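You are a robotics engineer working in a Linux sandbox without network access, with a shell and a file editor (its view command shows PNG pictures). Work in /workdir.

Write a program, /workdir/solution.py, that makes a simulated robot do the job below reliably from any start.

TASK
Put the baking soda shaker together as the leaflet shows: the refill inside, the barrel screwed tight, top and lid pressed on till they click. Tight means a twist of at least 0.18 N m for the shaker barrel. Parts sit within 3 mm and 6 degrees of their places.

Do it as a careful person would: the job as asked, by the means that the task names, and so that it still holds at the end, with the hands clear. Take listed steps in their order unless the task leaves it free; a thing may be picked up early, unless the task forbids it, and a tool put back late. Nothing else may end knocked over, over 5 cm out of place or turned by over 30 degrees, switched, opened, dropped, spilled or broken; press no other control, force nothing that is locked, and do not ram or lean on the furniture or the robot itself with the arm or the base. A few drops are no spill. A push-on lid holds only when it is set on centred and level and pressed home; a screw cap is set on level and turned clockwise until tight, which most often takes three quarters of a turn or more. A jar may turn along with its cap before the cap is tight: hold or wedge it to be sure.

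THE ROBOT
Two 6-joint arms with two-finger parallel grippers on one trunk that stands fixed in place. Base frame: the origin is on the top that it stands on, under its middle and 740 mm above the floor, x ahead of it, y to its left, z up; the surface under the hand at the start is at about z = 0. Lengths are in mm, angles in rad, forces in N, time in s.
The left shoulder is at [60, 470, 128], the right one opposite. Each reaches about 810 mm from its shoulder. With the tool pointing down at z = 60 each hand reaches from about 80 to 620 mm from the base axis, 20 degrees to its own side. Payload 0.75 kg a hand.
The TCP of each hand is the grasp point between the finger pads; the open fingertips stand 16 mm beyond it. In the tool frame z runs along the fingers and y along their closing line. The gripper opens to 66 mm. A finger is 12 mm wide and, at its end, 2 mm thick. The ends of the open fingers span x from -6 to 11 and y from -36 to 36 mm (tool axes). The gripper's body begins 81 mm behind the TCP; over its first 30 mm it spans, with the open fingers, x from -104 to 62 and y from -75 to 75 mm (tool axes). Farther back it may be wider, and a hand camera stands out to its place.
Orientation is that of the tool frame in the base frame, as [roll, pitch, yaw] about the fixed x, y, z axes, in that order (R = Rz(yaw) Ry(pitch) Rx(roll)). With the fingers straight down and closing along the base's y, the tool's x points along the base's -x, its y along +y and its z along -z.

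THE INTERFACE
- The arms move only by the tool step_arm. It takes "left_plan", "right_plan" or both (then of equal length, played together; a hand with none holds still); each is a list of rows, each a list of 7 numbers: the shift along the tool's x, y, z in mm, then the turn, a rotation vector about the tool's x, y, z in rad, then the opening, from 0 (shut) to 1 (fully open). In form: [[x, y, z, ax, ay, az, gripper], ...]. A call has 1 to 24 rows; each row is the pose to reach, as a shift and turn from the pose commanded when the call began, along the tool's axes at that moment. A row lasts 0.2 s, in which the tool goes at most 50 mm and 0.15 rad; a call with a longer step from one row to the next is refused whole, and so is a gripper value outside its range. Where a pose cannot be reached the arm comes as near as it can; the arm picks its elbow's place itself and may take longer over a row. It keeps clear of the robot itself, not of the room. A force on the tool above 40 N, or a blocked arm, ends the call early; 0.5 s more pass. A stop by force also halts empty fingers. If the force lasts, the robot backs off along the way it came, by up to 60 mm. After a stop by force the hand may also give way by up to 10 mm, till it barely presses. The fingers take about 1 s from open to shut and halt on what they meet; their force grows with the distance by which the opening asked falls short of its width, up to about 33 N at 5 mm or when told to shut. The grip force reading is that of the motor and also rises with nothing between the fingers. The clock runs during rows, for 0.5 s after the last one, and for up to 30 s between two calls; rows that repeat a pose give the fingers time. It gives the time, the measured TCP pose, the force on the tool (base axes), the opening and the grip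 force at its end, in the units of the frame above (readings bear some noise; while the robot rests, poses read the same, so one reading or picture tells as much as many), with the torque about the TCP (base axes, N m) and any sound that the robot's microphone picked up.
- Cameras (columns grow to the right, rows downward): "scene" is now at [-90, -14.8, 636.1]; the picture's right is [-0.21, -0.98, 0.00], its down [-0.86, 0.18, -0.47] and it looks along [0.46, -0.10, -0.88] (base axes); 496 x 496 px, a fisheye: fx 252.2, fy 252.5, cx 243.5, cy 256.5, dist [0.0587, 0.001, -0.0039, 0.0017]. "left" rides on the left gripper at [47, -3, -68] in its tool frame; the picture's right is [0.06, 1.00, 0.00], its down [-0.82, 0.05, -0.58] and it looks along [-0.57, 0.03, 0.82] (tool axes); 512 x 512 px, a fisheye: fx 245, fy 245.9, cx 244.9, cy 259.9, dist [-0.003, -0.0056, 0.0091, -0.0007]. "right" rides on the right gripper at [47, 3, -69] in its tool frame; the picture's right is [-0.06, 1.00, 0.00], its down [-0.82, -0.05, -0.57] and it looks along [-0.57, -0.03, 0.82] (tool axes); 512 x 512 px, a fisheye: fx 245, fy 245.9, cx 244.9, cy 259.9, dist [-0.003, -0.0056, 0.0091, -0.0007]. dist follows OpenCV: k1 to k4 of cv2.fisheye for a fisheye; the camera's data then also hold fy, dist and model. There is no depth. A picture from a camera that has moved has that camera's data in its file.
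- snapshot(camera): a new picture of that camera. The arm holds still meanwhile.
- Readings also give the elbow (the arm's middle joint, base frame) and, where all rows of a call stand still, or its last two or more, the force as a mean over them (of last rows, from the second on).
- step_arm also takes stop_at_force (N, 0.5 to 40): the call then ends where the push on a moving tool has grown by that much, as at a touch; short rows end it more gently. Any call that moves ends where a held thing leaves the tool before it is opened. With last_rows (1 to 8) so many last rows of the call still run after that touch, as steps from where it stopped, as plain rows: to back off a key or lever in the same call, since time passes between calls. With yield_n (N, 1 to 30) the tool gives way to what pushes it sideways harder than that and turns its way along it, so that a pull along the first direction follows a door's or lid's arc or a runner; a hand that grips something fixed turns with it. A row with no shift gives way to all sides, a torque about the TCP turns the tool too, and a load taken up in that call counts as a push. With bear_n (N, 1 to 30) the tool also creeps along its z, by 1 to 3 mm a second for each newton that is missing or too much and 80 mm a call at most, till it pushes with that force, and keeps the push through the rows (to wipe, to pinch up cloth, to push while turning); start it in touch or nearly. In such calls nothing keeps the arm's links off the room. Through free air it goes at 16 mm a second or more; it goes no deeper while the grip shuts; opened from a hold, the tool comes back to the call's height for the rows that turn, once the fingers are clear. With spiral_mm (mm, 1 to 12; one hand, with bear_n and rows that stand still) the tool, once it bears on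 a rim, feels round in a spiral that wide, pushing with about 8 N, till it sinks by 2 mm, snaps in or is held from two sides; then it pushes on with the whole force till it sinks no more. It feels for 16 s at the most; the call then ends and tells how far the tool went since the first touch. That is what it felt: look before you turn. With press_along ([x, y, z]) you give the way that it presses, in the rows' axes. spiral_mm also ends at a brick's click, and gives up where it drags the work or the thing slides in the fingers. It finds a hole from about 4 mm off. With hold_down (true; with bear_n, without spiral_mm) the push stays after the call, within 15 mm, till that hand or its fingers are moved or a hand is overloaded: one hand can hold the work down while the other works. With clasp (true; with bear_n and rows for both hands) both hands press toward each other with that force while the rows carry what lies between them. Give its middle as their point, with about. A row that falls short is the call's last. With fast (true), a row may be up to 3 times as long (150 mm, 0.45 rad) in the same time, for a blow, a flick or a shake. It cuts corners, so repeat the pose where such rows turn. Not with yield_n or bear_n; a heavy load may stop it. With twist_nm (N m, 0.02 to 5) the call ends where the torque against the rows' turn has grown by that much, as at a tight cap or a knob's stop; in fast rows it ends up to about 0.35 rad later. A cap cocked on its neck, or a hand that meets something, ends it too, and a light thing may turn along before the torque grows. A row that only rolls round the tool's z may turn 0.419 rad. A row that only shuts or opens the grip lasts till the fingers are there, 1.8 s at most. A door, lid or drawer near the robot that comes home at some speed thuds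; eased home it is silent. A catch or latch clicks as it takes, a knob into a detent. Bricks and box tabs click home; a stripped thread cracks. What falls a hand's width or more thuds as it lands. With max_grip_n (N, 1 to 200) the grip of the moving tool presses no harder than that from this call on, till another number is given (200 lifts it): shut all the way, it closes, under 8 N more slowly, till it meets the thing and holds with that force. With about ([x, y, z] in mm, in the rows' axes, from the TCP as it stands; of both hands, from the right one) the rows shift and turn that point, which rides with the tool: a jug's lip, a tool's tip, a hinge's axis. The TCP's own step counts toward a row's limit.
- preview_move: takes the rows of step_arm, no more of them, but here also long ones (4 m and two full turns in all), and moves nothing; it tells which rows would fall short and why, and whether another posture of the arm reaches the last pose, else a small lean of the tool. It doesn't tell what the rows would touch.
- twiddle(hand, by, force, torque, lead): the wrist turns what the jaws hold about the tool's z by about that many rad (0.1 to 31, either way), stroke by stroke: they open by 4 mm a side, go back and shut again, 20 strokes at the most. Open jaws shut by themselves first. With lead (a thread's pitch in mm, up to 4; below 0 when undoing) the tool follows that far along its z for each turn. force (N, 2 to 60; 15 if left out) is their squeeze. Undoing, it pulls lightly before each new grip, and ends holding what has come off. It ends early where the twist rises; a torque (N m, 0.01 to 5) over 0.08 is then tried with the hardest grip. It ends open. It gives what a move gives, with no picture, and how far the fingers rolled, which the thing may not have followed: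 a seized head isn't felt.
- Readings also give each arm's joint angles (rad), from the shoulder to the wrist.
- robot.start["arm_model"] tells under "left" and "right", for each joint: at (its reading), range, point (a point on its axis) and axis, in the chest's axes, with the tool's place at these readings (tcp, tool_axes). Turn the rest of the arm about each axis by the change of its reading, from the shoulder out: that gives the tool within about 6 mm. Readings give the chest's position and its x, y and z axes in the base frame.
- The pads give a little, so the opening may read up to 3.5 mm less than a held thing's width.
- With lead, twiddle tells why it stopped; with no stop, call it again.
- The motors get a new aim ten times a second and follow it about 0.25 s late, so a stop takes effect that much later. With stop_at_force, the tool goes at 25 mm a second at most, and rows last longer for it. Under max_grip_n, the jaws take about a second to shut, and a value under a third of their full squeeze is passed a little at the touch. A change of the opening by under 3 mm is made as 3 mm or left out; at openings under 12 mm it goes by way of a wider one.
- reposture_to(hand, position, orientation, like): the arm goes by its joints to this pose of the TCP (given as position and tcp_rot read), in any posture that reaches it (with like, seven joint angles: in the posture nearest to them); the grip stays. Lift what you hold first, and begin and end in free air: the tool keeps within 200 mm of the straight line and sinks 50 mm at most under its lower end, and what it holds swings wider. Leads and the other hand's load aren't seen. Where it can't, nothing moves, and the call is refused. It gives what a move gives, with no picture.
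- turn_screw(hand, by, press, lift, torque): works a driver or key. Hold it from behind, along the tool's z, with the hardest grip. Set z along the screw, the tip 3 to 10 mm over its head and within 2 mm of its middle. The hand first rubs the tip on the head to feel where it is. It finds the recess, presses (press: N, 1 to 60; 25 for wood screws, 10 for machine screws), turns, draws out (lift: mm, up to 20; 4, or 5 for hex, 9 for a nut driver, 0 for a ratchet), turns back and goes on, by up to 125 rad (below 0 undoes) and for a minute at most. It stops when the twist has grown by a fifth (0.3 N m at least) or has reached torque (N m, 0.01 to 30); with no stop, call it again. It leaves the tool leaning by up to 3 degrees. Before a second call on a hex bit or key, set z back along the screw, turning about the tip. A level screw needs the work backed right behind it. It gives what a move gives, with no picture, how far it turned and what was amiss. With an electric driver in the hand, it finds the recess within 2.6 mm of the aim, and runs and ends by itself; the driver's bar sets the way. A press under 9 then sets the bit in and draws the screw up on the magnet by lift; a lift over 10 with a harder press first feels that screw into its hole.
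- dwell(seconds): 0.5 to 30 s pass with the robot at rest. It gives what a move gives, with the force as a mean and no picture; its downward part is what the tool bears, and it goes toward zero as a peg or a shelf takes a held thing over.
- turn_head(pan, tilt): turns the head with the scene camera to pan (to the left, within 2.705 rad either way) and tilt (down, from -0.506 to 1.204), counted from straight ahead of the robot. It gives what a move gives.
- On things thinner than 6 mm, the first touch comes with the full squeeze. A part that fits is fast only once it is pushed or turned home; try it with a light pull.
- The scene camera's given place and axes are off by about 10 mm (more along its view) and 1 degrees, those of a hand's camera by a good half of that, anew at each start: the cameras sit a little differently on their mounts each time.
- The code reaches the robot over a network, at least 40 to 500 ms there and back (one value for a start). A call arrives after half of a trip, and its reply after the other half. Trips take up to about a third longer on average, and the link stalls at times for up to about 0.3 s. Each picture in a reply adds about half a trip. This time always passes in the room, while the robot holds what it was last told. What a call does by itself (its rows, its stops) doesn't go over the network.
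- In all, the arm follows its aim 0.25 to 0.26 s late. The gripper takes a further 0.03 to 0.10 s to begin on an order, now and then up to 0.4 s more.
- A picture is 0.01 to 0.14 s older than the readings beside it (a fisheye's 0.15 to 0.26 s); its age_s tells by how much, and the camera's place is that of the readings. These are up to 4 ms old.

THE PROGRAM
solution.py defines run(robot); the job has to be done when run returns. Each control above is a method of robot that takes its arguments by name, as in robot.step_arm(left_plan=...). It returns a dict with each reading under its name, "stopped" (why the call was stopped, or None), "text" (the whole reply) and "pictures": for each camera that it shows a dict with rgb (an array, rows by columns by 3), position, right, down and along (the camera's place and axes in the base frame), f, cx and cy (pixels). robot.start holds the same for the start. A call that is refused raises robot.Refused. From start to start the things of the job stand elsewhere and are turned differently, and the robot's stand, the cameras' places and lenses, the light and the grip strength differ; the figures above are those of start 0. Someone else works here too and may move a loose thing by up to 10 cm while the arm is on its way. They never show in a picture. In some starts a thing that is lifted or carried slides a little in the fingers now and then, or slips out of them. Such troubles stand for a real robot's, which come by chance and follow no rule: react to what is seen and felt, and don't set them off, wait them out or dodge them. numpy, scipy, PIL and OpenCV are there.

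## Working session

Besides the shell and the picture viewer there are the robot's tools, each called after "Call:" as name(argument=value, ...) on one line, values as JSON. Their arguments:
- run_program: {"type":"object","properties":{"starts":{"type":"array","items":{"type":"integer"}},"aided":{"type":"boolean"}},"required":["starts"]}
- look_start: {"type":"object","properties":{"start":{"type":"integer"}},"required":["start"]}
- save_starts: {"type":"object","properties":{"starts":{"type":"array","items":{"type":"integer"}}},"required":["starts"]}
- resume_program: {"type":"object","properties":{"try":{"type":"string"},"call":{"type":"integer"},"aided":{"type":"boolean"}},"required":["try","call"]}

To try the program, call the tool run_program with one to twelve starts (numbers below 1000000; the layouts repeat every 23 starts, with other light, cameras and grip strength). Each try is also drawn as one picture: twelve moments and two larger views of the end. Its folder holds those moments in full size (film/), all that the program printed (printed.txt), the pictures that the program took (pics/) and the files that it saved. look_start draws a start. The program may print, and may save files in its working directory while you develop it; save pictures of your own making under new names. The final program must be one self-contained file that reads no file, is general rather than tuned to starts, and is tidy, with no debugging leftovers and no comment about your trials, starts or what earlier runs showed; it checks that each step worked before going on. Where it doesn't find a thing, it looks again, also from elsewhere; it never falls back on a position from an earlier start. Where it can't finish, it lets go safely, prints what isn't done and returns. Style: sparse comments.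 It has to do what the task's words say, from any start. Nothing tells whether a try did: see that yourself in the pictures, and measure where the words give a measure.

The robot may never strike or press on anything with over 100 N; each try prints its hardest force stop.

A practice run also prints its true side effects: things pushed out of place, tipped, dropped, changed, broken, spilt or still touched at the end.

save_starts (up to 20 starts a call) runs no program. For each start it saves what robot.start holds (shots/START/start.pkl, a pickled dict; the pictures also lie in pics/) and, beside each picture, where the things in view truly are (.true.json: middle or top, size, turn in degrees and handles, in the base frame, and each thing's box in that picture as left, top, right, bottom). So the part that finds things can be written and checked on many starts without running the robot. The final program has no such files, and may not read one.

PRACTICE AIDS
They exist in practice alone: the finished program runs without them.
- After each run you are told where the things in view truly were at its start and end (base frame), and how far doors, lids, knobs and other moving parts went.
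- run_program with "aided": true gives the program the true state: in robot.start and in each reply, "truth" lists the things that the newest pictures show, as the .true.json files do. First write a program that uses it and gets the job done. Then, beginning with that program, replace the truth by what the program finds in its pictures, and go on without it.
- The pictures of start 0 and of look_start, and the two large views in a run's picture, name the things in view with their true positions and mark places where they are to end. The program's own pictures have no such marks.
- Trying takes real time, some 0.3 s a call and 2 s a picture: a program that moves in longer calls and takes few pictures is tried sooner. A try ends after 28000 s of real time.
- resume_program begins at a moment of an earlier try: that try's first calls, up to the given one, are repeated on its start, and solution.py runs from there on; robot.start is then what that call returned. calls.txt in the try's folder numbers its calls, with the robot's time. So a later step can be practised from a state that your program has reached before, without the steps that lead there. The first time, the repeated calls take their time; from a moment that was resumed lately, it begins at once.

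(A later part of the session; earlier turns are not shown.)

```bash
cd /workdir && cat src/c_arm.py
```

```text
class Failed(Exception):
    pass


class Dropped(Failed):
    pass


# Edges of one finger in the tool frame, with y counted from the half opening: far edge, tip, outer edge.
FINGER_EDGES = np.array([[[-1.1, -0.06, 15.9], [-22.5, 5.97, -42.0]],
                         [[7.0, -0.07, 16.4], [-1.5, -0.07, 16.2]],
                         [[8.9, 2.67, 15.3], [16.8, 20.2, -24.3]]])
JOINTS = [0, 1, 3, 4, 5, 6]
SAG = np.array([0.0, -14.0, -12.0, 0.0, 1.0, 0.0]) / 1000
STICK = np.array([3.5, 11.0, 9.0, 3.0, 5.0, 2.5]) / 1000
SLACK = np.array([5.0, 10.0]) / 1000
STIFFNESS = 300e3
# Likely errors of an arm's readings: six joint offsets, shift and tilt of the tool, shift of the base.
ERRORS = np.array([0.01, 0.012, 0.012, 0.045, 0.035, 0.06, 0.4, 0.4, 0.004, 0.004, 15.0, 15.0, 2.0])
NOMINAL = np.zeros(len(ERRORS))


def finger_edges(width):
    points, tangents = [], []
    for side in (1, -1):
        for (a, b), count, outward in zip(FINGER_EDGES, (24, 8, 18), (-1, -1, 1)):
            points.append((np.linspace(a, b, count) + [0, width / 2, 0]) * [1, side, 1])
            tangents.append(np.tile(unit(b - a) * [1, side, 1] * side * outward, (count, 1)))
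    return np.concatenate(points), np.concatenate(tangents)


class Arm:
    """One arm, with a model of its joints that is corrected by what its camera sees."""

    def __init__(self, robot, side):
        self.robot, self.side = robot, side
        self.sign = 1 if side == 'left' else -1
        model, chest = robot.start['arm_model'][side], np.array(robot.start['chest position'])
        self.q0 = np.array(model['at'])[JOINTS]
        self.limits = np.array(model['range'])[JOINTS]
        self.pivots = np.array(model['point'])[JOINTS] + chest
        self.axes = unit(np.array(model['axis'])[JOINTS])
        self.tool0 = np.array(model['tcp']) + chest, rot(rotvec(np.array(model['tool_axes']).T))
        self.shoulder = self.pivots[1]
        self.errors, self.trim, self.stick = NOMINAL, np.zeros(6), STICK
        self.grip = 1.0
        self.heard = ''
        self.mount = None
        self.read(robot.start)
        self.aim = self.reading

    def forward(self, q, errors=None):
        errors = self.errors if errors is None else errors
        R, t, axes, pivots = np.eye(3), errors[10:], [], []
        for axis, pivot, turn in zip(self.axes, self.pivots, rot(self.axes * (q + errors[:6] - self.q0)[:, None])):
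            axes.append(R @ axis)
            pivots.append(R @ pivot + t)
            t, R = t + R @ (pivot - turn @ pivot), R @ turn
        p, R, axes = R @ self.tool0[0] + t, R @ self.tool0[1], np.array(axes)
        p = p + R[:, :2] @ errors[6:8]
        return p, R @ rot([*errors[8:10], 0]), np.vstack([np.cross(axes, p - np.array(pivots)).T, axes.T])

    def inverse(self, p, R, q, errors=None):
        for _ in range(30):
            p_now, R_now, J = self.forward(q, errors)
            miss = np.r_[p - p_now, rotvec(R @ R_now.T)]
            if norm(miss[:3]) + 300 * norm(miss[3:]) < 0.005:
                return q
            step = np.linalg.lstsq(J, miss, rcond=None)[0]
            q = q + step * min(1, 0.3 / abs(step).max())
        return None

    def bearing(self, p):
        return np.arctan2(p[1] - self.shoulder[1], p[0] - self.shoulder[0])

    def allows(self, q, margin=0.1):
        return q is not None and (abs(q - self.limits.mean(1)) < np.ptp(self.limits, axis=1) / 2 - margin).all() \
            and q[2] > 0.3 + margin and q[4] > 0.2 + margin

    def posture(self, p, R, margin=0.15):
        """Joint angles for a pose in the usual elbow-up posture, or None if it is out of reach."""
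        bearing = self.bearing(p - 200 * R[:, 2])
        roll = rotvec(R @ (swing(-UP, R[:, 2]) @ downward(bearing)).T) @ -R[:, 2]
        q = self.inverse(p, R, np.array([bearing * self.axes[0, 2], 0.1, 1.6, 0, 1.4, roll * np.sign(self.axes[5, 2])]))
        return q if self.allows(q, margin) else None

    def read(self, reply):
        self.reply = reply
        self.reading = np.array(reply[self.side + '_position']), Rotation.from_euler('xyz', reply[self.side + '_tcp_rot']).as_matrix()
        self.width = reply[self.side + '_width']
        self.force = np.array(reply[self.side + '_ft_force'])
        self.torque = np.array(reply[self.side + '_ft_torque'])
        q = np.array(reply[self.side + '_joint angles'])[JOINTS]
        exact = self.inverse(*self.reading, q, NOMINAL)
        self.q = q if exact is None else exact
        self.p, self.R, _ = self.forward(self.q)
        self.heard += ' '.join(line for line in reply['text'].split('\n') if line.startswith('heard'))

    def lead(self, q, way=0, push=0):
        """The commanded pose that brings the joints to q against weight and friction, pushing down with push."""
        p, _, J = self.forward(q)
        load = np.ones(6)
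        load[1] = norm((p - self.shoulder)[:2]) / 450
        return self.forward(q + load * (SAG + way * self.stick) + self.trim - push * J[2] / STIFFNESS, NOMINAL)[:2]

    def play(self, poses, **options):
        """Sends commanded poses; False if the call ended early."""
        for first in range(0, len(poses), 24):
            p0, R0 = self.aim
            part = poses[first:first + 24]
            rows = [[*map(float, R0.T @ (p - p0)), *map(float, rotvec(R0.T @ R)), self.grip] for p, R in part]
            reply = self.robot.step_arm(**{self.side + '_plan': rows}, **options)
            self.read(reply)
            self.aim = part[-1]
            if reply['stopped'] or 'out of reach' in reply['text']:
                nearest = min(part, key=lambda pose: norm(rotvec(pose[1].T @ self.reading[1])))
                self.aim = nearest if 'twist_nm' in options and 'measured one' not in reply['text'] else self.reading
                if 'left the tool' in reply['text']:
                    raise Dropped('it slipped out of the fingers')
                return False
        return True

    def follow(self, path, pushes=0, rest=0, **options):
        """Plays a path of joint angles that begins at the present ones."""
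        poses = [self.aim]
        ways = np.clip(np.diff(path, axis=0) * (len(path) - 1) / 0.001, -1, 1)
        for q, way, push in zip(path[1:], ways, np.broadcast_to(pushes, len(ways))):
            (p0, R0), (p, R) = poses[-1], self.lead(q, way, push)
            shift, twist = p - p0, rotvec(R0.T @ R)
            count = int(max(norm(shift) / 49, norm(twist) / 0.148)) + 1
            poses += [(p0 + shift * k / count, R0 @ rot(twist * k / count)) for k in range(1, count + 1)]
        done = self.play(poses[1:] + poses[-1:] * rest, **options)
        TRACE('move', side=self.side, start=path[0], want=path[-1], got=self.q, way=way, push=push, err=self.p - self.forward(path[-1])[0], F=self.force)  #dbg
        return done

    def line(self, p, R, step=35.0, start=None, goal=None):
        """Joint angles along a straight line; given those at its end, the tool turns as the joints would turn it."""
        path = [self.q if start is None else start]
        p0, R0, _ = self.forward(path[0])
        twist = rotvec(R0.T @ R)
        turn = norm(twist) if goal is None else max(norm(twist), abs(goal - path[0])[[3, 5]].max())
        count = int(max(norm(p - p0) / step, turn / 0.11)) + 1
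        for share in np.arange(1, count + 1) / count:
            R = R0 @ rot(twist * share) if goal is None else self.forward(path[0] + (goal - path[0]) * share)[1]
            path.append(self.inverse(p0 + (p - p0) * share, R, path[-1]))
            if not self.allows(path[-1], 0.0):
                return None

    def move(self, p, R=None, step=35.0, lever=TIP, free=True):
        """Goes straight to a pose. The wrist stands in for turns of base and shoulder too small to beat their friction."""
        R = self.R if R is None else R
        path = self.line(p, R, step)
        if path is None:
            raise Failed(f'the {self.side} hand cannot reach {np.round(p)}')
        spared = (self.q - path)[:, :2] * (abs(self.q - path)[:, :2].max(0) < SLACK)
        J = self.forward(path[-1])[2]
        J = J[:3] + np.cross(J[3:].T, lever * R[:, 2]).T
        path[:, :2] += spared
        path[:, 2:5] -= np.linalg.solve(J[:, 2:5], J[:, :2] @ spared.T).T
        if not self.follow(path, rest=int(norm(p - self.p) > 10 * (len(path) - 1))):
            raise Failed(f'the {self.side} hand was stopped')
        self.miss = path[-1] - self.q, np.sign(path[-1] - path[-2])
        if free:
            self.learn()

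    def learn(self):
        """Adapts to what the last move, made in free air, fell short by."""
        miss, way = self.miss
        self.trim = np.clip(self.trim + 0.25 * miss, -0.02, 0.02)
        self.stick = np.clip(self.stick + 0.08 * way * miss, 0.5 * STICK, 2 * STICK)

    def settle(self, p, R, side=0.7, height=2.0, tries=3, lever=TIP, **options):
        for _ in range(tries):
            self.move(p, R, lever=lever, **options)
            miss = R.T @ (p - self.p + lever * (R - self.R)[:, 2])
            if norm(miss[:2]) < side and abs(miss[2]) < height:
                break

    def jump(self, q):
        """Goes by the joints through free air, which also makes the commanded pose known again."""
        p, R = self.lead(q)
        euler = Rotation.from_matrix(R).as_euler('xyz')
        self.read(self.robot.reposture_to(hand=self.side, position=p.tolist(), orientation=euler.tolist(), like=np.insert(q, 2, 0).tolist()))
        self.aim = p, R

    def tune(self, sightings, body):
        """Fits the errors of the readings to views of a body, each as joint angles and its pose in the tool frame."""
        def misses(x):
            rows = [x]
            for q, seen in sightings:
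                p, R, _ = self.forward(q, x * ERRORS)
                rows += [(p + R @ seen.top - body.top) / [0.3, 0.3, 0.6], (R @ seen.axis - body.axis)[:2] / 0.012]
            return np.concatenate(rows)
        result = least_squares(misses, self.errors / ERRORS, loss='soft_l1', f_scale=1.5)
        self.errors = result.x * ERRORS
        self.p, self.R, _ = self.forward(self.q)
        SAY('tune', self.side, self.errors * np.where(ERRORS < 1, 1000, 1), '\n', result.fun[len(ERRORS):].reshape(-1, 5).T)  #dbg
        return np.percentile(abs(result.fun), 80) < 3

    def set_grip(self, width, force=200):
        self.grip = float(np.clip(width / OPEN, 0, 1))
        for _ in range(4):
            before = self.width
            self.play([self.aim], max_grip_n=force)
            if abs(self.width - before) < 0.3 or abs(self.width - width) < 2:
                break

    def calibrate(self):
        """Finds the camera's place on the hand from the outline of the open fingers."""
        view = View(self.robot.snapshot(camera=self.side)['pictures'][self.side])
        view.eye, view.R = self.R.T @ (view.eye - self.p), self.R.T @ view.R
        given = view.R
        points, tangents = finger_edges(self.width)
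        grey = view.image.mean(2)
        soft = cv2.GaussianBlur(np.log(grey + 10), (0, 0), 2)
        normals = view.normals(points, tangents)[1]
        line = np.arange(-21, 21.1, 1.5)
        shifts = np.stack(np.meshgrid(line[2:-2], line[4:-4], line), -1).reshape(-1, 3)
        pixels = view.pixel(points[::2] - shifts[:, None])
        rise = view.sample(pixels + 3 * normals[::2], soft) - view.sample(pixels - 3 * normals[::2], soft)
        view.eye = view.eye + shifts[np.minimum(rise, 0.8).mean(1).argmax()]
        for reach in (4, 3, 2, 1.5, 1, 1):
            pixels, normals = view.normals(points, tangents)
            offsets, contrast = view.nearest_edges(pixels, normals, reach, grey)
            slopes = view.slopes(points, normals)
            J = -np.hstack([slopes, np.cross(points - view.eye, slopes)])
            JW = J.T * (np.clip(contrast / 0.1, 0, 1) / (1 + (2 * offsets / reach) ** 2))
            hold = np.diag([0, 0, 0, 2500, 2500, 2500])
            step = np.linalg.solve(JW @ J + hold, JW @ offsets - hold[:, 3:] @ rotvec(view.R @ given.T))
            view.eye, view.R = view.eye + step[:3], rot(step[3:]) @ view.R
        self.mount = view.eye, view.R
        return np.mean((abs(offsets) < 0.6) & (contrast > 0.05)) > 0.8

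    def look(self):
        view = View(self.robot.snapshot(camera=self.side)['pictures'][self.side])
        self.place_camera(view)
        TRACE('look', side=self.side, view=view, p=self.p, R=self.R, width=self.width, mount=self.mount, q=self.q, errors=self.errors)  #dbg
        return view

    def place_camera(self, view):
        view.eye, view.R = self.p + self.R @ self.mount[0], self.R @ self.mount[1]
        mask = np.zeros(view.rgb.shape[:2], np.uint8)
        points = view.pixel(finger_edges(self.width)[0] @ self.R.T + self.p)
        for finger in (points[:50], points[50:]):
            far, tip, outer = finger[:24], finger[24:32], finger[32:]
            wide = np.sign(outer[-1, 0] - tip[0, 0]) * 400
            polygon = np.vstack([far[::-1], tip[::-1], outer, outer[-1] + [wide, -15], [outer[-1, 0] + wide, 600], [far[-1, 0], 600]])
            cv2.fillPoly(mask, [np.round(polygon).astype(np.int32)], 1)
        view.fingers = cv2.dilate(mask, np.ones((7, 7), np.uint8)), self.p, self.R[:, 1], self.width

    def to_tool(self, body):
        return body.moved(-self.R.T @ self.p, self.R.T)

    def from_tool(self, body):
        return body.moved(self.p, self.R)
```

```bash
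cd /workdir && cat src/e_job.py
```

```text
@dataclass(frozen=True)
class Hold:
    """Height of the gripped point on a part's axis, how far the fingertips reach beyond it, and the width there."""
    height: float
    depth: float
    width: float
    force: float = 200
    inside: bool = False

    @property
    def opening(self):
        return self.width - 8 if self.inside else OPEN


HOLDS = {'cup': Hold(52, 6, 50.6, 20), 'refill': Hold(72, 9, 42.7, 9), 'seal': Hold(8, 3, 46.3, inside=True),
         'barrel': Hold(48, 10, 52.5), 'band': Hold(28, 4.5, 47.8, inside=True), 'sieve': Hold(11.5, 2.7, 53, 12),
         'top': Hold(15, 6, 59.6, 25), 'lid': Hold(7.5, 4, 49.6, 25)}
# Side play of the parts in the shaker, and for each the parts that it has to pass, with the height of its foot there.
PLAY = {'refill': 1.0, 'seal': 0.8, 'barrel': 0.2, 'band': 0.8, 'sieve': 0.8, 'top': 0.2, 'lid': 0.2}
GATES = {'refill': [('cup', 58, 2.0)], 'seal': [('refill', 82, 1.8), ('cup', 58, 1.3)],
         'barrel': [('refill', 87, 3.0), ('refill', 74, 1.8), ('cup', 58, 1.0)], 'band': [('barrel', 106, 1.5)],
         'sieve': [('barrel', 106, 2.0)], 'top': [('sieve', 113.6, 1.0)], 'lid': [('top', 124, 1.0)]}
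POSTS = np.array([[0.0, 0.0], [60.0, 470.0], [60.0, -470.0]])
CLICKING = ('top', 'lid')
PAD = 2.0


@cache
def hand_points(opening=OPEN):
    fingers = [[x, side * y, TIP - t] for t in np.linspace(0, 97, 12) for x in (-6 - 0.32 * t, 2, 11 + 0.15 * t)
               for y in (opening / 2 + 1, min(opening / 2 + 3 + 0.45 * t, 75)) for side in (1, -1)]
    body = [[x, y, z] for x in np.linspace(-104, 62, 12) for y in np.linspace(-75, 75, 11) for z in (-81, -115)]
    camera = [[x, y, -52] for x in np.linspace(28, 76, 5) for y in np.linspace(-25, 25, 5)]
    return np.array(fingers + body + camera)


def grip_point(body, R):
    hold = HOLDS[body.name]
    return body.at(hold.height) - R @ [0 if body.name == 'barrel' else PAD, 0, TIP - hold.depth]


def hover_point(body, R, gap):
    p = grip_point(body, R)
    return p - R[:, 2] * (TIP - ((body.hull() - p) @ R[:, 2]).min() + gap)


class Job:
    def __init__(self, robot):
        self.robot = robot
        self.arms = [Arm(robot, side) for side in ('left', 'right')]
        self.parts, self.board = {}, None
        self.held = None
        self.site, self.cup, self.count = None, None, 0

    @property
    def stack(self):
        return [Body(name, self.cup.at(SHAPES[name].seat), self.cup.axis) for name in ORDER[:self.count]]

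    @property
    def carried(self):
        return self.arm.from_tool(self.held)

    # Getting about

    def outline(self, opening=None):
        hand = hand_points(opening or round(self.arm.width))
        return hand if self.held is None else np.vstack([hand, self.held.hull()])

    def room(self, p, R, without=None):
        """Distance of the hand, and of what it holds, from everything but the top that the parts stand on."""
        local = self.outline(without and HOLDS[without].opening)
        points = local @ R.T + p
        bodies = [body for body in [*self.parts.values(), *self.stack] if body.name != without]
        gaps = [body.distance(points).min() for body in bodies if norm((body.middle - p)[:2]) < 260]
        floor = points[local[:, 2] < -50, 2].min() - BOARD_TOP
        return min(floor, norm(points[:, None, :2] - POSTS).min() - 45, *gaps)

    def travel(self, p, R):
        """Rises as far as needed, crosses over and comes down to the pose."""
        arm = self.arm
        goal = arm.posture(p, R, 0.05)
        if goal is None:
            raise Failed(f'the {arm.side} hand cannot reach {np.round(p)}')
        lowest = self.outline()
        best = None
        for height in range(50, 260, 20):
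            first, last = np.r_[arm.p[:2], max(arm.p[2], height)], np.r_[p[:2], max(p[2], height)]
            for bow in (0, 90):
                start = arm.inverse(first, arm.R, arm.q)
                if not arm.allows(start, 0.0):
                    continue
                middle = (first + last) / 2 + [bow, 0, 0]
                path = arm.line(middle, R, 45, start, (start + goal) / 2)
                rest = None if path is None else arm.line(last, R, 45, path[-1], goal)
                if rest is not None:
                    path = np.vstack([path, rest[1:]])
                    poses = [arm.forward(q)[:2] for q in path]
                    room = min(min(self.room(*pose), (lowest @ pose[1][2]).min() + pose[0][2] - BOARD_TOP) for pose in poses)
                    if best is None or room > best[0] + 2:
                        best = room, first, path
            if best and best[0] > 20:
                break
        if best is None or best[0] < 0:
            raise Failed(f'no free way to {np.round(p)}')
        _, first, path = best
        SAY('travel', arm.side, p, 'room', best[0], 'z', first[2], len(path))  #dbg
        if first[2] > arm.p[2] + 3:
            arm.move(first, step=25)
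        if not arm.follow(np.vstack([arm.q, path[1:]]), rest=1):
            raise Failed(f'the {arm.side} hand was stopped on its way')
        arm.move(p, R)

    def park(self):
        arm = self.arm
        p, R = np.array([300.0, 470.0 * arm.sign, 230.0]), downward(0.0)
        if norm(arm.p - p) > 30:
            self.travel(p, R)
        arm.jump(arm.posture(p, R))

    def use(self, arm):
        if arm is not self.arm:
            self.park()
            self.arm = arm

    def survey(self):
        self.park()
        self.board, self.parts = find_parts(self.robot, ORDER[self.count:], self.stack)

    # Picking up and putting down

    def best_grip(self, body, arms):
        edge = self.board.outward(body.middle) * (-48 < self.board.inside(body.middle) < 8)
        options = []
        for arm in arms:
            if abs(body.axis[2]) < 0.5:
                level = unit(np.cross(UP, body.axis))
                ways = [(-rot(-level * lean) @ body.axis, sign * level, abs(lean - 0.95)) for lean in (0.8, 0.95, 1.1) for sign in (1, -1)]
                turns = [(np.column_stack([np.cross(y, z), y, z]), 10 * cost) for z, y, cost in ways]
            else:
                turns = [(swing(UP, body.axis) @ downward(arm.bearing(body.foot) + roll) @ rot([0, lean, 0]), 2 * abs(roll) + 50 * abs(lean))
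                         for roll in np.arange(-2.6, 2.61, 0.2) for lean in (0, -0.3, 0.3, -0.5, 0.5)]
            for R, cost in turns:
                p = grip_point(body, R)
                room = self.room(p, R, body.name)
                cost += 25 * abs(R[:, 1] @ edge) + 40 * abs(R[2, 1]) + 0.03 * norm(p - arm.shoulder)
                options.append((min(room, 22) + 2 * min(room, 8) - cost, room, arm, R))
        for _, room, arm, R in sorted(options, key=lambda option: -option[0]):
            if room > -3 and all(arm.posture(p, R) is not None for p in (grip_point(body, R), hover_point(body, R, 45))):
                SAY('grip plan', body.name, arm.side, 'room', room, 'lean', angle(-R[:, 2], body.axis), 'q', arm.posture(grip_point(body, R), R))  #dbg
                return arm, R
        raise Failed(f'no way to grip the {body.name}')

    def find(self, guesses, shift, tilt):
        view = self.arm.look()
        fit = max((locate(view, [guess], shift, tilt) for guess in guesses), key=lambda fit: fit.merit)
        SAY('  find', fit.body.name, fit.matches[0], 'moved', fit.body.top - guesses[0].top, 'ang', angle(fit.body.axis, guesses[0].axis), 'tool', self.arm.to_tool(fit.body).foot, TRUE(fit.body.name))  #dbg
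        if fit.matches[0] < 0.4:
            raise Failed(f'the {fit.body.name} is not where it was')
        return fit.body

    def pick(self, name):
        surveyed, hold = self.parts[name], HOLDS[name]
        arm, R = self.best_grip(surveyed, self.arms)
        self.use(arm)
        self.travel(hover_point(surveyed, R, 35), R)
        guesses = [surveyed]
        if -36 < self.board.inside(surveyed.middle) < 10 and surveyed.axis[2] > 0.5:
            edge = np.cross(UP, self.board.outward(surveyed.middle))
            guesses = [surveyed.moved(0, rot(edge * lean) @ swing(surveyed.axis, UP), surveyed.top) for lean in (0, 0.2, 0.35)]
        body = self.find(guesses, 10, 4)
        if angle(body.axis, surveyed.axis) > 8:
            surveyed = self.parts[name] = body.moved(surveyed.top - body.top)
            _, R = self.best_grip(surveyed, [arm])
            self.travel(hover_point(body, R, 35), R)
        axis = surveyed.axis
        arm.grip = hold.opening / OPEN
        for gap in (10, 6):
            R, axis = swing(axis, body.axis) @ R, body.axis
            arm.settle(hover_point(body, R, gap), R, side=1.0 if gap < 10 else 9, height=4)
            body = self.find([body], 2, 2)
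        for _ in range(4):
            arm.move(grip_point(body, R), R, step=6, free=False)
            body = self.find([body], 1.2, 1)
            miss = (grip_point(body, arm.R) - arm.p) @ arm.R
            if abs(miss[0]) < 1.5 and abs(miss[1]) < 1.2 and abs(miss[2]) < min(0.5 + hold.depth / 4, 2.5):
                break
        SAY('  miss', miss)  #dbg
        arm.set_grip(hold.width + 3 if hold.inside else 0, hold.force)
        SAY('gripped', name, arm.width, arm.reply[arm.side + '_grip_force'])  #dbg
        held = arm.to_tool(body)
        self.held = held.moved(-held.at(hold.height) * [0, 1, 0], swing(held.axis, unit(held.axis * [1, 0, 1])), held.at(hold.height))
        del self.parts[name]
        arm.move(arm.p + 32 * UP, step=10)
        self.see_held(arm.look(), 1.5)

    def see_held(self, view, size, screens=()):
        arm, hold = self.arm, HOLDS[self.held.name]
        tilt = 0.05 if hold.inside else size * np.array([0.3, 1.4, 0.1])
        fit = locate(view, [self.carried], size * np.array([1, 0.2, 1.4]), tilt, screens,
                     R=arm.R, pivot=self.carried.at(hold.height))
        self.held = arm.to_tool(fit.body)
        SAY('  held', self.held.name, fit.matches[0], 'foot', self.held.foot, 'axis', np.degrees(self.held.axis[:2]), 'w', arm.width)  #dbg
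        if abs(arm.width - hold.width) > 6 or fit.matches[0] < 0.3 and not screens:
            raise Dropped(f'the {self.held.name} is no longer in the fingers')

    def carry_pose(self, foot, axis, R):
        R = swing(R @ self.held.axis, axis) @ R
        return foot - R @ self.held.foot, R

    def free_spot(self, body):
        """A place on the board, clear of the other parts and of where the shaker is built."""
        spots = np.stack(np.meshgrid(np.arange(200, 460, 15), np.arange(-440, 441, 15), [BOARD_TOP]), -1).reshape(-1, 3)
        gaps = [norm((spots - other.middle)[:, :2]) for other in self.parts.values()] + [norm(spots - self.site) - 40]
        reach = norm((spots - self.arm.shoulder)[:, :2])
        score = np.minimum(np.min(gaps, 0), 115) - 0.08 * norm(spots - body.middle) - np.maximum(abs(reach - 360) - 110, 0)
        return spots[np.argmax(score - 1000 * (self.board.inside(spots) < 50))]

    def put_down(self, spot):
        arm, name = self.arm, self.held.name
        level = self.carry_pose(spot, UP, arm.R)[1]
        options = []
        for yaw in np.arange(-np.pi, np.pi, 0.2):
            p, R = self.carry_pose(spot, UP, rot(UP * yaw) @ level)
            q = arm.posture(p, R)
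            if q is not None and arm.posture(p + 60 * UP, R) is not None:
                options.append((min(self.room(p, R), 25) - 2 * abs(q[5]) - 4 * abs(q[3]), p, R))
        if not options:
            raise Failed(f'no way to put the {name} down')
        _, p, R = max(options, key=lambda option: option[0])
        self.travel(p + 25 * UP, R)
        self.see_held(arm.look(), 1.5)
        p, R = self.carry_pose(spot, UP, R)
        arm.move(p + 8 * UP, R, step=8)
        for _ in range(8):
            height = arm.p[2]
            arm.move(np.r_[p[:2], height - 6], R, step=3, free=False)
            SAY('  down', self.carried.foot, arm.force)  #dbg
            if arm.p[2] > height - 1.5 and self.carried.foot[2] < BOARD_TOP + 8:
                break
        body = self.carried
        self.release(body, 20)
        self.parts[name] = Body(name, np.r_[body.foot[:2], BOARD_TOP], UP)

    def release(self, body, gap):
        """Opens the fingers and draws them back till they are clear of the body."""
        arm = self.arm
        hold, self.held = HOLDS[self.held.name], None
        arm.set_grip(hold.opening if hold.inside and arm.width < hold.width + 3 else OPEN)
        back = TIP - ((body.hull() - arm.p) @ arm.R[:, 2]).min() + gap
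        arm.move(arm.p - max(back, 0) * arm.R[:, 2], step=10, free=False)

    # The place for the shaker

    def choose_site(self):
        """A place that both hands reach, and the parts that have to be cleared from it."""
        best = None
        for x in range(200, 301, 10):
            for y in range(-60, 61, 10):
                site = np.array([x, y, BOARD_TOP])
                reach = max(norm((site - arm.shoulder)[:2]) for arm in self.arms)
                gaps = {name: norm((body.middle - site)[:2]) - (90 if name in ORDER[1:4] else 122)
                        for name, body in self.parts.items() if name != 'cup'}
                blocking = [name for name, gap in gaps.items() if gap < 0]
                cost = 40 * len(blocking) + 0.2 * reach - 0.3 * min(15, *(gap for gap in gaps.values() if gap >= 0))
                if reach < 525 and self.board.inside(site) > 42 and (best is None or cost < best[0]):
                    best = cost, site, blocking
        SAY('site', best)  #dbg
        return best[1:]

    def tune(self, arm):
        """Looks at the standing cup from all round, to learn the errors of this arm's readings."""
        self.use(arm)
        sightings, cup, bearing = [], self.cup, arm.bearing(self.cup.foot)
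        for roll, back, side, gap in ((-1.5, 15, 0, 35), (-1.5, 55, 0, 12), (0, 0, 0, 8), (0, 75, 0, 5), (0, 45, 40, 25), (0, 45, -40, 25),
                                      (0, 40, 0, 70), (1.5, 0, 0, 15), (1.5, 50, 0, 15)):
            R = downward(bearing + roll * arm.sign)
            p = cup.top + R @ [back, side, -TIP - gap]
            if arm.posture(p, R) is not None and self.room(p, R, 'cup') > 12:
                self.travel(p, R) if not sightings else arm.move(p, R)
                cup = self.find([cup], *((3, 1.5) if sightings else (10, 4)))
                sightings.append((arm.q, arm.to_tool(cup)))
        if len(sightings) < 4 or not arm.tune(sightings, self.cup):
            raise Failed(f'the {arm.side} camera does not make out the cup')

    def set_cup(self):
        self.site, blocking = self.choose_site()
        for name in blocking:
            self.pick(name)
            self.put_down(self.free_spot(self.carried))
        self.pick('cup')
        self.put_down(self.site)
        self.survey()
        self.cup = self.parts.pop('cup')
        self.count = 1
        for arm in self.arms[::-1]:
            self.tune(arm)

    # Building it

    def see_stack(self, view, shift):
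        self.cup = Body('cup', self.cup.top * [1, 1, 0] + BOARD_TOP * UP, UP)
        stack = self.stack
        own = [(PLAY.get(body.name, 0.01), 0.4, 0.2) for body in stack]
        fit = locate(view, stack, [shift, shift, 0.7], 0.4, [] if self.held is None else [self.carried], own=own)
        SAY('  stack', np.round(fit.matches, 2).tolist(), 'moved', (fit.bodies[0].top - self.cup.top) @ self.arm.R, 'cup', fit.bodies[0].foot, np.degrees(fit.bodies[0].axis[:2]), 'side', np.array([norm(across(b.foot - fit.bodies[0].foot, self.cup.axis)) for b in fit.bodies]))  #dbg
        self.cup = fit.bodies[0]
        return fit

    def level(self, body):
        return (body.foot - self.cup.foot) @ self.cup.axis

    def lower(self, centre, level, **options):
        """Brings the held part's foot to a level over the cup's foot, on the upright line through centre."""
        foot = centre + self.cup.axis * (level - (centre - self.cup.foot) @ self.cup.axis)
        self.arm.move(*self.carry_pose(foot, unit(self.cup.axis + UP), self.arm.R), lever=self.held.foot[2], **options)

    def thread(self, target, level, play):
        """Centres the held part just over the target and lowers it, again and again till it has entered."""
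        arm, goal = self.arm, level + 4
        for _ in range(24):
            self.lower(self.centres[target], goal, step=12 if goal > level else 3, free=False)
            view = arm.look()
            self.see_held(view, 0.6, self.stack)
            self.centres = {body.name: body.top for body in self.see_stack(view, 0.6).bodies}
            gap, off = self.level(self.carried) - level, across(self.carried.foot - self.centres[target], self.cup.axis)
            SAY('  gate', target, 'goal', goal - level, 'gap', gap, 'off', off @ arm.R, 'F', arm.force, REL(self.held.name))  #dbg
            if gap < -2.2:
                return
            if goal > level and gap > 1.5:
                arm.learn()
            if goal > level:
                goal = level + (-4.5 if norm(off) < play + 0.5 else 3)
            else:
                goal = level + (gap - 5 if norm(off) < 0.7 * play and goal > level - 5 else 3)
        raise Failed(f'the {self.held.name} does not go over the {target}')

    def sink(self):
        """Lowers the held part till it rests on something."""
        seat, centre = self.held.shape.seat, self.carried.foot
        for _ in range(6):
            level = self.level(self.carried)
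            self.lower(centre, max(level - 25, min(seat, level - 5)), step=4, free=False)
            SAY('  sink', self.level(self.carried), 'F', self.arm.force, REL(self.held.name))  #dbg
            if self.level(self.carried) > level - 1.5 or self.level(self.carried) < seat + 0.5:
                break

    def upright_posture(self):
        """Joint angles that keep the held part at its level, upright and over the middle of the cup."""
        return self.arm.inverse(*self.carry_pose(self.cup.at(self.level(self.carried)), UP, self.arm.R), self.arm.q)

    def screw(self):
        arm = self.arm
        for stroke in range(5):
            q = self.upright_posture()
            arm.follow([arm.q, q, q, q], [0, 8, 16])
            rolls = np.arange(q[5], arm.limits[5, 0] + 0.2, -0.14)
            for first in range(0, len(rolls) - 1, 7):
                path = [np.r_[q[:5], roll] for roll in rolls[first:first + 8]]
                tight = not arm.follow(path, 16, twist_nm=0.3)
                self.robot.snapshot(camera='scene')  #dbg
                SAY('  screw', arm.q[5], 'level', self.level(self.carried), 'tilt', np.degrees(arm.R[:2, 2]), 'F', arm.force, 'T', arm.torque.tolist(), REL('barrel'), TRUE('barrel'), TRUE('cup'))  #dbg
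                if tight:
                    break
            arm.follow([arm.q] * 4, [10, 5, 0])
            if tight:
                return
            barrel = self.carried
            arm.set_grip(OPEN)
            held, self.held = self.held, None
            arm.follow([arm.q, np.r_[arm.q[:5], arm.q[5] + 2.7], np.r_[arm.q[:5], arm.limits[5, 1] - 0.25]], rest=1)
            for _ in range(2):
                barrel = self.find([barrel], 1.5, 1)
                R = swing(arm.R[:, 2], -UP) @ arm.R
                arm.settle(grip_point(barrel, R), R)
            arm.set_grip(0)
            self.see_stack(arm.look(), 1.5)
            self.held = arm.to_tool(barrel)
            self.see_held(arm.look(), 1, self.stack)
        raise Failed('the barrel does not get tight')

    def press(self):
        """Pushes straight down, harder whenever the part stalls, till it clicks or bottoms on its seat."""
        arm, seat, push, moved = self.arm, self.held.shape.seat, 0, False
        arm.heard = ''
        while push < 30 and 'click' not in arm.heard:
            level, q = self.level(self.carried), self.upright_posture()
            pushes = np.linspace(push, push + (0 if moved else 5), 4)
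            arm.follow([q] * 5, pushes, rest=1)
            push, moved = pushes[-1], self.level(self.carried) < level - 1.5
            self.robot.snapshot(camera='scene')  #dbg
            SAY('  press', push, 'level', self.level(self.carried), 'tilt', np.degrees(arm.R[:2, 2]), 'F', arm.force, arm.heard, REL(self.held.name), TRUE('cup'))  #dbg
            if self.held.name not in CLICKING and not moved and push > 5 and self.level(self.carried) < seat + 1:
                break
        arm.follow([arm.q] * 5, np.linspace(push, 0, 5)[1:])

    def press_ring(self, name, level):
        """Pushes a ring that sits at a level down to its seat, with the fingertips on its top."""
        arm, shape = self.arm, SHAPES[name]
        self.held = Body(name, np.array([PAD, 0, TIP + shape.height]), -UP)
        self.lower(self.cup.foot, level + 6, step=6, free=False)
        arm.set_grip(shape.tubes[0][0] + shape.radius - 2.2)
        for _ in range(8):
            self.see_stack(arm.look(), 0.6)
            off = across(self.carried.foot - self.cup.foot, self.cup.axis)
            SAY('  ring', self.level(self.carried), off @ arm.R, REL(name))  #dbg
            if norm(off) < 0.9 and self.level(self.carried) < level + 5:
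                break
            self.lower(self.cup.foot, level + 3)
        self.lower(self.cup.foot, level - 2, step=3, free=False)
        self.press()

    def inspect(self):
        """Looks at the shaker from the side."""
        arm, top = self.arm, max((body.top for body in self.stack), key=lambda p: p[2])
        R = downward(arm.bearing(top))
        arm.grip = 1.0
        self.travel(top + R @ [75, 0, -TIP - 5], R)
        view = arm.look()
        fit = self.see_stack(view, 2.5)
        *below, part = fit.bodies
        fit = locate(view, [part], 3, 3, below)
        SAY('INSPECT', part.name, fit.matches[0], 'level', self.level(fit.body), 'ang', angle(fit.body.axis, self.cup.axis), 'off', norm(across(fit.body.foot - self.cup.foot, self.cup.axis)), REL(part.name), TRUE('cup'))  #dbg
        if fit.matches[0] < 0.3 or abs(self.level(fit.body) - part.shape.seat) > 4:
            raise Failed(f'the {part.name} is not seated')

    def add(self, name):
        if self.held is None:
            self.pick(name)
        CHECK(self, 'holding ' + name)  #dbg
        arm = self.arm
        if angle(self.held.axis, -UP) > 12:
            self.put_down(self.free_spot(self.carried))
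            self.pick(name)
            arm = self.arm
        height = max(self.level(body) + body.shape.height for body in self.stack)
        p, R = self.carry_pose(self.cup.at(height + 14), UP, downward(arm.bearing(self.cup.foot) + 1.8 * arm.sign))
        self.travel(p - 50 * R[:, 0], R)
        view = arm.look()
        self.see_held(view, 1.5)
        self.centres = {body.name: body.top for body in self.see_stack(view, 2.5).bodies}
        self.lower(self.centres[GATES[name][0][0]], height + 10)
        for gate in GATES[name]:
            self.thread(*gate)
        self.sink()
        if HOLDS[name].inside:
            level = self.level(self.carried)
            arm.set_grip(HOLDS[name].width - 2)
            self.press_ring(name, level)
        elif name == 'barrel':
            self.screw()
        elif name != 'refill':
            self.press()
        self.release(max([self.carried, *self.stack], key=lambda body: body.top[2]), 12)
        self.count += 1
        self.inspect()


def run(robot):
    job = RESUME(robot)  #dbg
    if job is None:  #dbg
        job = Job(robot)
        for arm in job.arms:
            arm.calibrate()
            arm.jump(arm.posture(np.array([300.0, 470.0 * arm.sign, 230.0]), downward(0.0)))
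        robot.turn_head(pan=0, tilt=1.2)
        job.survey()
    for name in ORDER[job.count:]:
        CHECK(job, name)  #dbg
        for attempt in range(3):
            try:
                job.set_cup() if name == 'cup' else job.add(name)
                break
            except Failed as error:
                SAY('FAILED', name, error)  #dbg
                if not (isinstance(error, Dropped) or 'not where' in str(error)) or attempt == 2:
                    raise
                job.arm.set_grip(OPEN)
                job.held = None
                job.arm.move(job.arm.p + 30 * UP)
                job.survey()
    job.park()
```

```bash
cd /workdir && cat dev/build.py dev/dbg.py dev/truth.py dev/lib.py dev/z.py dev/show.py dev/e10.py
```

```text
import sys,glob
final='final' in sys.argv
extra=[a for a in sys.argv[1:] if a.endswith('.py')]
s=''.join(open(f).read() for f in sorted(glob.glob('/workdir/src/*.py')))
if final: s=''.join(l for l in s.splitlines(True) if not l.rstrip().endswith('#dbg'))
else: s+=''.join('\n'+open(f).read() for f in extra)+'\n'+open('/workdir/dev/dbg.py').read()
for a in sys.argv[1:]:
    if ':' in a:
        import pickle
        run,call=a.split(':'); run,_,st=run.partition('.')
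        log=pickle.load(open(glob.glob(f'/workdir/runs/{int(run):03d}_start{st or "*"}')[0]+'/log.pkl','rb'))
        e=[e for e in log if e['kind']=='state' and e['call']==int(call)][-1]; print('resume at',e['label'])
        s+=f"_CALL={call}\n_STATE={e['state']!r}\n"
open('/workdir/solution.py','w').write(s); compile(s,'solution.py','exec'); print(len(s.splitlines()),'lines')
import pickle as _pickle, traceback as _tb, time as _time, zlib as _zlib
_LOG = []
_OUT = open('say.txt', 'w')
def TRACE(kind, **k):
    if 'view' in k:
        v = k.pop('view')
        if kind in ('look', 'scene'):
            v.index = sum(1 for e in _LOG if e['kind'] in ('look', 'scene'))
            k['pic'] = dict(png=cv2.imencode('.png', v.rgb)[1], f=v.focal[0], fy=v.focal[1], cx=v.centre[0], cy=v.centre[1], dist=v.dist, position=v.eye, right=v.R[:, 0], down=v.R[:, 1], along=v.R[:, 2])
        k['index'] = getattr(v, 'index', None)
    for key, x in list(k.items()):
        if isinstance(x, (list, tuple)) and x and isinstance(x[0], Body): k[key] = [(b.name, b.foot, b.axis) for b in x]
    _LOG.append(dict(kind=kind, call=_Spy.n, **k))
def SAY(*a):
    with np.printoptions(precision=1, suppress=True, linewidth=200):
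        (lambda *x: print(*x, file=_OUT, flush=True))(f'[{_Spy.n} {_Spy.t:.0f}s v{sum(1 for e in _LOG if e["kind"] in ("look", "scene")) - 1}]', *[round(float(x), 2) if isinstance(x, (float, np.floating)) else x for x in a])
def _plain(x):
    if isinstance(x, (Body, Board, Arm, Job)): return ('OBJ', type(x).__name__, {k: _plain(v) for k, v in x.__dict__.items() if k not in ('robot', 'reply')})
    if isinstance(x, View): return None
    if isinstance(x, dict): return {k: _plain(v) for k, v in x.items()}
    if isinstance(x, list): return [_plain(v) for v in x]
    return x
def _revive(x, robot):
    if isinstance(x, tuple) and len(x) == 3 and isinstance(x[0], str) and x[0] == 'OBJ':
        o = object.__new__(globals()[x[1]]); o.__dict__.update({k: _revive(v, robot) for k, v in x[2].items()})
        if x[1] in ('Arm', 'Job'): o.robot = robot; o.reply = robot.start
        if x[1] == 'Job': o.arm = [a for a in o.arms if a.side == o.arm.side][0]
        return o
    if isinstance(x, dict): return {k: _revive(v, robot) for k, v in x.items()}
    if isinstance(x, list): return [_revive(v, robot) for v in x]
    return x
def CHECK(job, label):
    SAY('CHECK', label)
    _LOG.append(dict(kind='state', call=_Spy.n, label=label, state=_pickle.dumps((_plain(job), dict(_Spy.truth)))))
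def RESUME(robot):
    if '_STATE' not in globals(): return None
    state, truth = _pickle.loads(_STATE)
    _Spy.truth.update({**truth, **_Spy.truth}); _Spy.n = _CALL
    return _revive(state, robot)
NAMES={'shaker cup':'cup','baking soda refill':'refill','shaker seal':'seal','grip band':'band','lump sieve':'sieve','shaker barrel':'barrel','sprinkler top':'top','shaker lid':'lid','shaker board':'board','shaker leaflet':'leaflet'}
LONG={b:a for a,b in NAMES.items()}
def TRUE(n):
    t = _Spy.truth.get(LONG[n])
    return f"T({t['centre'][0]:.0f},{t['centre'][1]:.0f},{t['centre'][2]:.0f} t{t['tilt']} y{t['yaw']:.0f})" if t else ''
def REL(n):
    a, b = _Spy.truth.get(LONG[n]), _Spy.truth.get(LONG['cup'])
    return f"R({a['centre'][0]-b['centre'][0]:.0f},{a['centre'][1]-b['centre'][1]:.0f},{a['centre'][2]-b['centre'][2]+29-SHAPES[n].height/2:.1f} t{a['tilt']})" if a and b else ''
class _Spy:
    truth = {}
    n = 0; t = 0
    def __init__(s, robot): s._r = robot; s.start = robot.start; s.Refused = robot.Refused; s._truth(robot.start)
    def _truth(s, r):
        for t in r.get('truth') or []: s.truth[t['name']] = t
    def __getattr__(s, name):
        f = getattr(s._r, name)
        def call(**k):
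            r = f(**k); _Spy.n += 1; _Spy.t = r.get('time_s', _Spy.t); s._truth(r)
            extra = [l for l in r['text'].split('\n') if not l.startswith(('time_s', 'left_', 'right_', 'chest', 'head', 'left joints', 'right joints', 'taken', 'stops so far', 'hardest press'))]
            if extra or r['stopped']: SAY('  <', name, extra or r['stopped'])
            _LOG.append(dict(kind='call', call=_Spy.n, name=name, args=k, reply={a: b for a, b in r.items() if a not in ('pictures', 'text')}))
            return r
        return call
_run = run
def run(robot):
    _Spy.truth.clear(); _LOG.clear(); _Spy.n = 0
    t0 = _time.time(); c0 = _time.process_time()
    try: _run(_Spy(robot))
    except Exception: SAY(_tb.format_exc()); print(_tb.format_exc()[-300:])
    finally:
        _pickle.dump(_LOG, open('log.pkl', 'wb')); print('real', round(_time.time() - t0), 'cpu', round(_time.process_time() - c0))
def find_parts(robot, names, stack):
    robot.snapshot(camera='scene')
    b = robot.truth.get('shaker board') or dict(centre=[370, 30], yaw=-90)
    board = Board(np.array(b['centre'][:2], float), np.radians(b['yaw'] + 90))
    parts = {}
    for n in names:
        t = robot.truth[LONG[n]]; c = np.array(t['centre'], float)
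        axis = UP if t['tilt'] < 3 else rot(np.cross(UP, board.outward(c)) * np.radians(t['tilt'])) @ UP
        parts[n] = Body(n, c - axis * SHAPES[n].height / 2, axis)
    return board, parts
import glob,pickle,sys,json
for _f in sorted(glob.glob('/workdir/src/*.py')): exec(compile(open(_f).read(),_f,'exec'))
def TRACE(*a,**k): pass
def SAY(*a): print(*a)
np.set_printoptions(suppress=True,linewidth=200,precision=1)
NAMES={'shaker cup':'cup','baking soda refill':'refill','shaker seal':'seal','grip band':'band','lump sieve':'sieve','shaker barrel':'barrel','sprinkler top':'top','shaker lid':'lid','shaker board':'board','shaker leaflet':'leaflet'}
def getlog(run):
    run,_,st=str(run).partition('.')
    if (run,st) not in _logs: _logs[run,st]=pickle.load(open(glob.glob(f'/workdir/runs/{int(run):03d}_start{st or "*"}')[0]+'/log.pkl','rb'))
    return _logs[run,st]
_logs={}
def getview(log,i):
    e=[e for e in log if e['kind'] in('look','scene')][i]; p=dict(e['pic']); p['rgb']=cv2.imdecode(p['png'],1); v=View(p)
    if e['kind']=='look':
        a=Arm.__new__(Arm); a.p,a.R,a.width,a.mount=e['p'],e['R'],e['width'],e['mount']; a.place_camera(v); v.arm=a
    v.e=e; return v
def B(l): return [Body(*x[:3]) for x in l]
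def draw(v,bodies,S=500,box=None,text='',screens=()):
    pts=[v.pixel(visible_edges(v,b,[*bodies,*screens],60)[0]) for b in bodies]
    if box is None:
        P=np.concatenate(pts+[np.zeros((0,2))])
        if len(P)<2: box=(0,0,512)
        else: mid=(P.min(0)+P.max(0))/2; h=int((P.max(0)-P.min(0)).max()/2+14); box=(int(mid[0])-h,int(mid[1])-h,2*h)
    x0,y0,w=box; k=S/w; M=np.array([[k,0,(0.5-x0)*k-0.5],[0,k,(0.5-y0)*k-0.5]])
    im=cv2.warpAffine(v.rgb,M,(S,S),flags=cv2.INTER_CUBIC); im=(255*(im/255.)**0.75).astype(np.uint8)
    for p,col in zip(pts,[(255,0,255),(0,255,0),(0,80,255),(255,128,0),(0,255,255)]*4):
        for q in p@M[:,:2].T+M[:,2]: cv2.circle(im,(int(q[0]*16),int(q[1]*16)),15,col,-1,cv2.LINE_AA,4)
    cv2.putText(im,text,(4,16),0,0.5,(0,0,0),3); cv2.putText(im,text,(4,16),0,0.5,(255,255,0),1)
    return im
def grid(ims,path='/tmp/a.png',cols=4):
    S=ims[0].shape[0]; cols=min(cols,len(ims)); rows=(len(ims)+cols-1)//cols; M=np.zeros((rows*S,cols*S,3),np.uint8)
    for i,im in enumerate(ims): M[i//cols*S:(i//cols+1)*S,i%cols*S:(i%cols+1)*S]=im
    cv2.imwrite(path,M[...,::-1])
def plot(series,title='',W=800,H=190):
    im=np.full((H,W,3),255,np.uint8); A=np.concatenate([np.asarray(s,float) for s in series]); lo,hi=A.min(),A.max(); hi+=1e-6; pad=0.08*(hi-lo); lo-=pad; hi+=pad
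    st=10**np.floor(np.log10((hi-lo)/3)); st*=1 if (hi-lo)/st<9 else 2 if (hi-lo)/st<16 else 5
    Y=lambda y:(H*(hi-np.asarray(y,float))/(hi-lo))
    for g in np.arange(np.ceil(lo/st),hi/st)*st: cv2.line(im,(0,int(Y(g))),(W,int(Y(g))),(220,220,220)); cv2.putText(im,'%g'%round(g,4),(0,int(Y(g))),0,0.35,(0,0,0))
    for s,c in zip(series,[(0,0,0),(255,0,0),(0,0,255),(0,150,0)]):
        P=np.stack([np.linspace(25,W-5,len(s)),Y(s)],1).astype(np.int32); cv2.polylines(im,[P],False,c,1,cv2.LINE_AA)
        for p in P: cv2.circle(im,tuple(map(int,p)),2,c,-1)
    cv2.putText(im,title,(W-150,14),0,0.5,(0,0,0)); im[-1]=0; return im
import sys; sys.path.insert(0,'/workdir/dev')
from lib import *
ims=[]
for a in sys.argv[1:]:
    run,i,*n=a.split(':'); i=int(i)
    log=getlog(run); v=getview(log,i)
    e=[e for e in log if e['kind']=='fit' and e['index']==i and (not n or e['bodies'][0][0]==n[0])][-1]
    b=B(e['bodies'])
    P=np.concatenate([v.pixel(x.outline(v.eye)[0]) for x in b]); mid=(P.min(0)+P.max(0))/2; h=int((P.max(0)-P.min(0)).max()/2+10); box=(int(mid[0])-h,int(mid[1])-h,2*h)
    ims.append((draw(v,[],400,box,a),draw(v,b,400,box,' '.join('%.2f'%m for m in e['matches']))))
grid([a for a,b in ims]+[b for a,b in ims],cols=len(ims))
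# usage: show.py RUN idx idx ... [full] [raw]  -> /tmp/a.png with fits drawn
import sys; sys.path.insert(0,'/workdir/dev')
from lib import *
log=getlog(sys.argv[1]); ims=[]; idx=[]
for a in sys.argv[2:]:
    if a[0].isdigit(): idx+=list(range(int(a.split('-')[0]),int(a.split('-')[-1])+1))
S=400 if len(idx)>6 else 560
for i in idx:
    v=getview(log,i); fits=[e for e in log if e['kind']=='fit' and e['index']==i]
    last={tuple(b[0] for b in e['bodies']):e for e in fits}
    bodies=[b for e in last.values() for b in B(e['bodies'])]
    ims.append(draw(v,[] if 'raw' in sys.argv else bodies,S,(0,0,512) if 'full' in sys.argv else None,f"v{i} "+' '.join('%.2f'%m for e in last.values() for m in e['matches'])))
grid(ims,cols=4 if len(idx)>6 else 3)
def run(robot):
    job = Job(robot)
    for arm in job.arms:
        ok = arm.calibrate()
        SAY('calibrated', arm.side, ok, arm.mount[0])
        arm.jump(arm.posture(np.array([300.0, 470.0 * arm.sign, 230.0]), downward(0.0)))
    for pan, tilt in ((0, 1.2), (0.5, 1.1)):
        robot.turn_head(pan=pan, tilt=tilt)
        TRACE('scene', view=View(robot.snapshot(camera='scene')['pictures']['scene']), truth=dict(robot.truth))
    for arm in job.arms:
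        arm.look()
```

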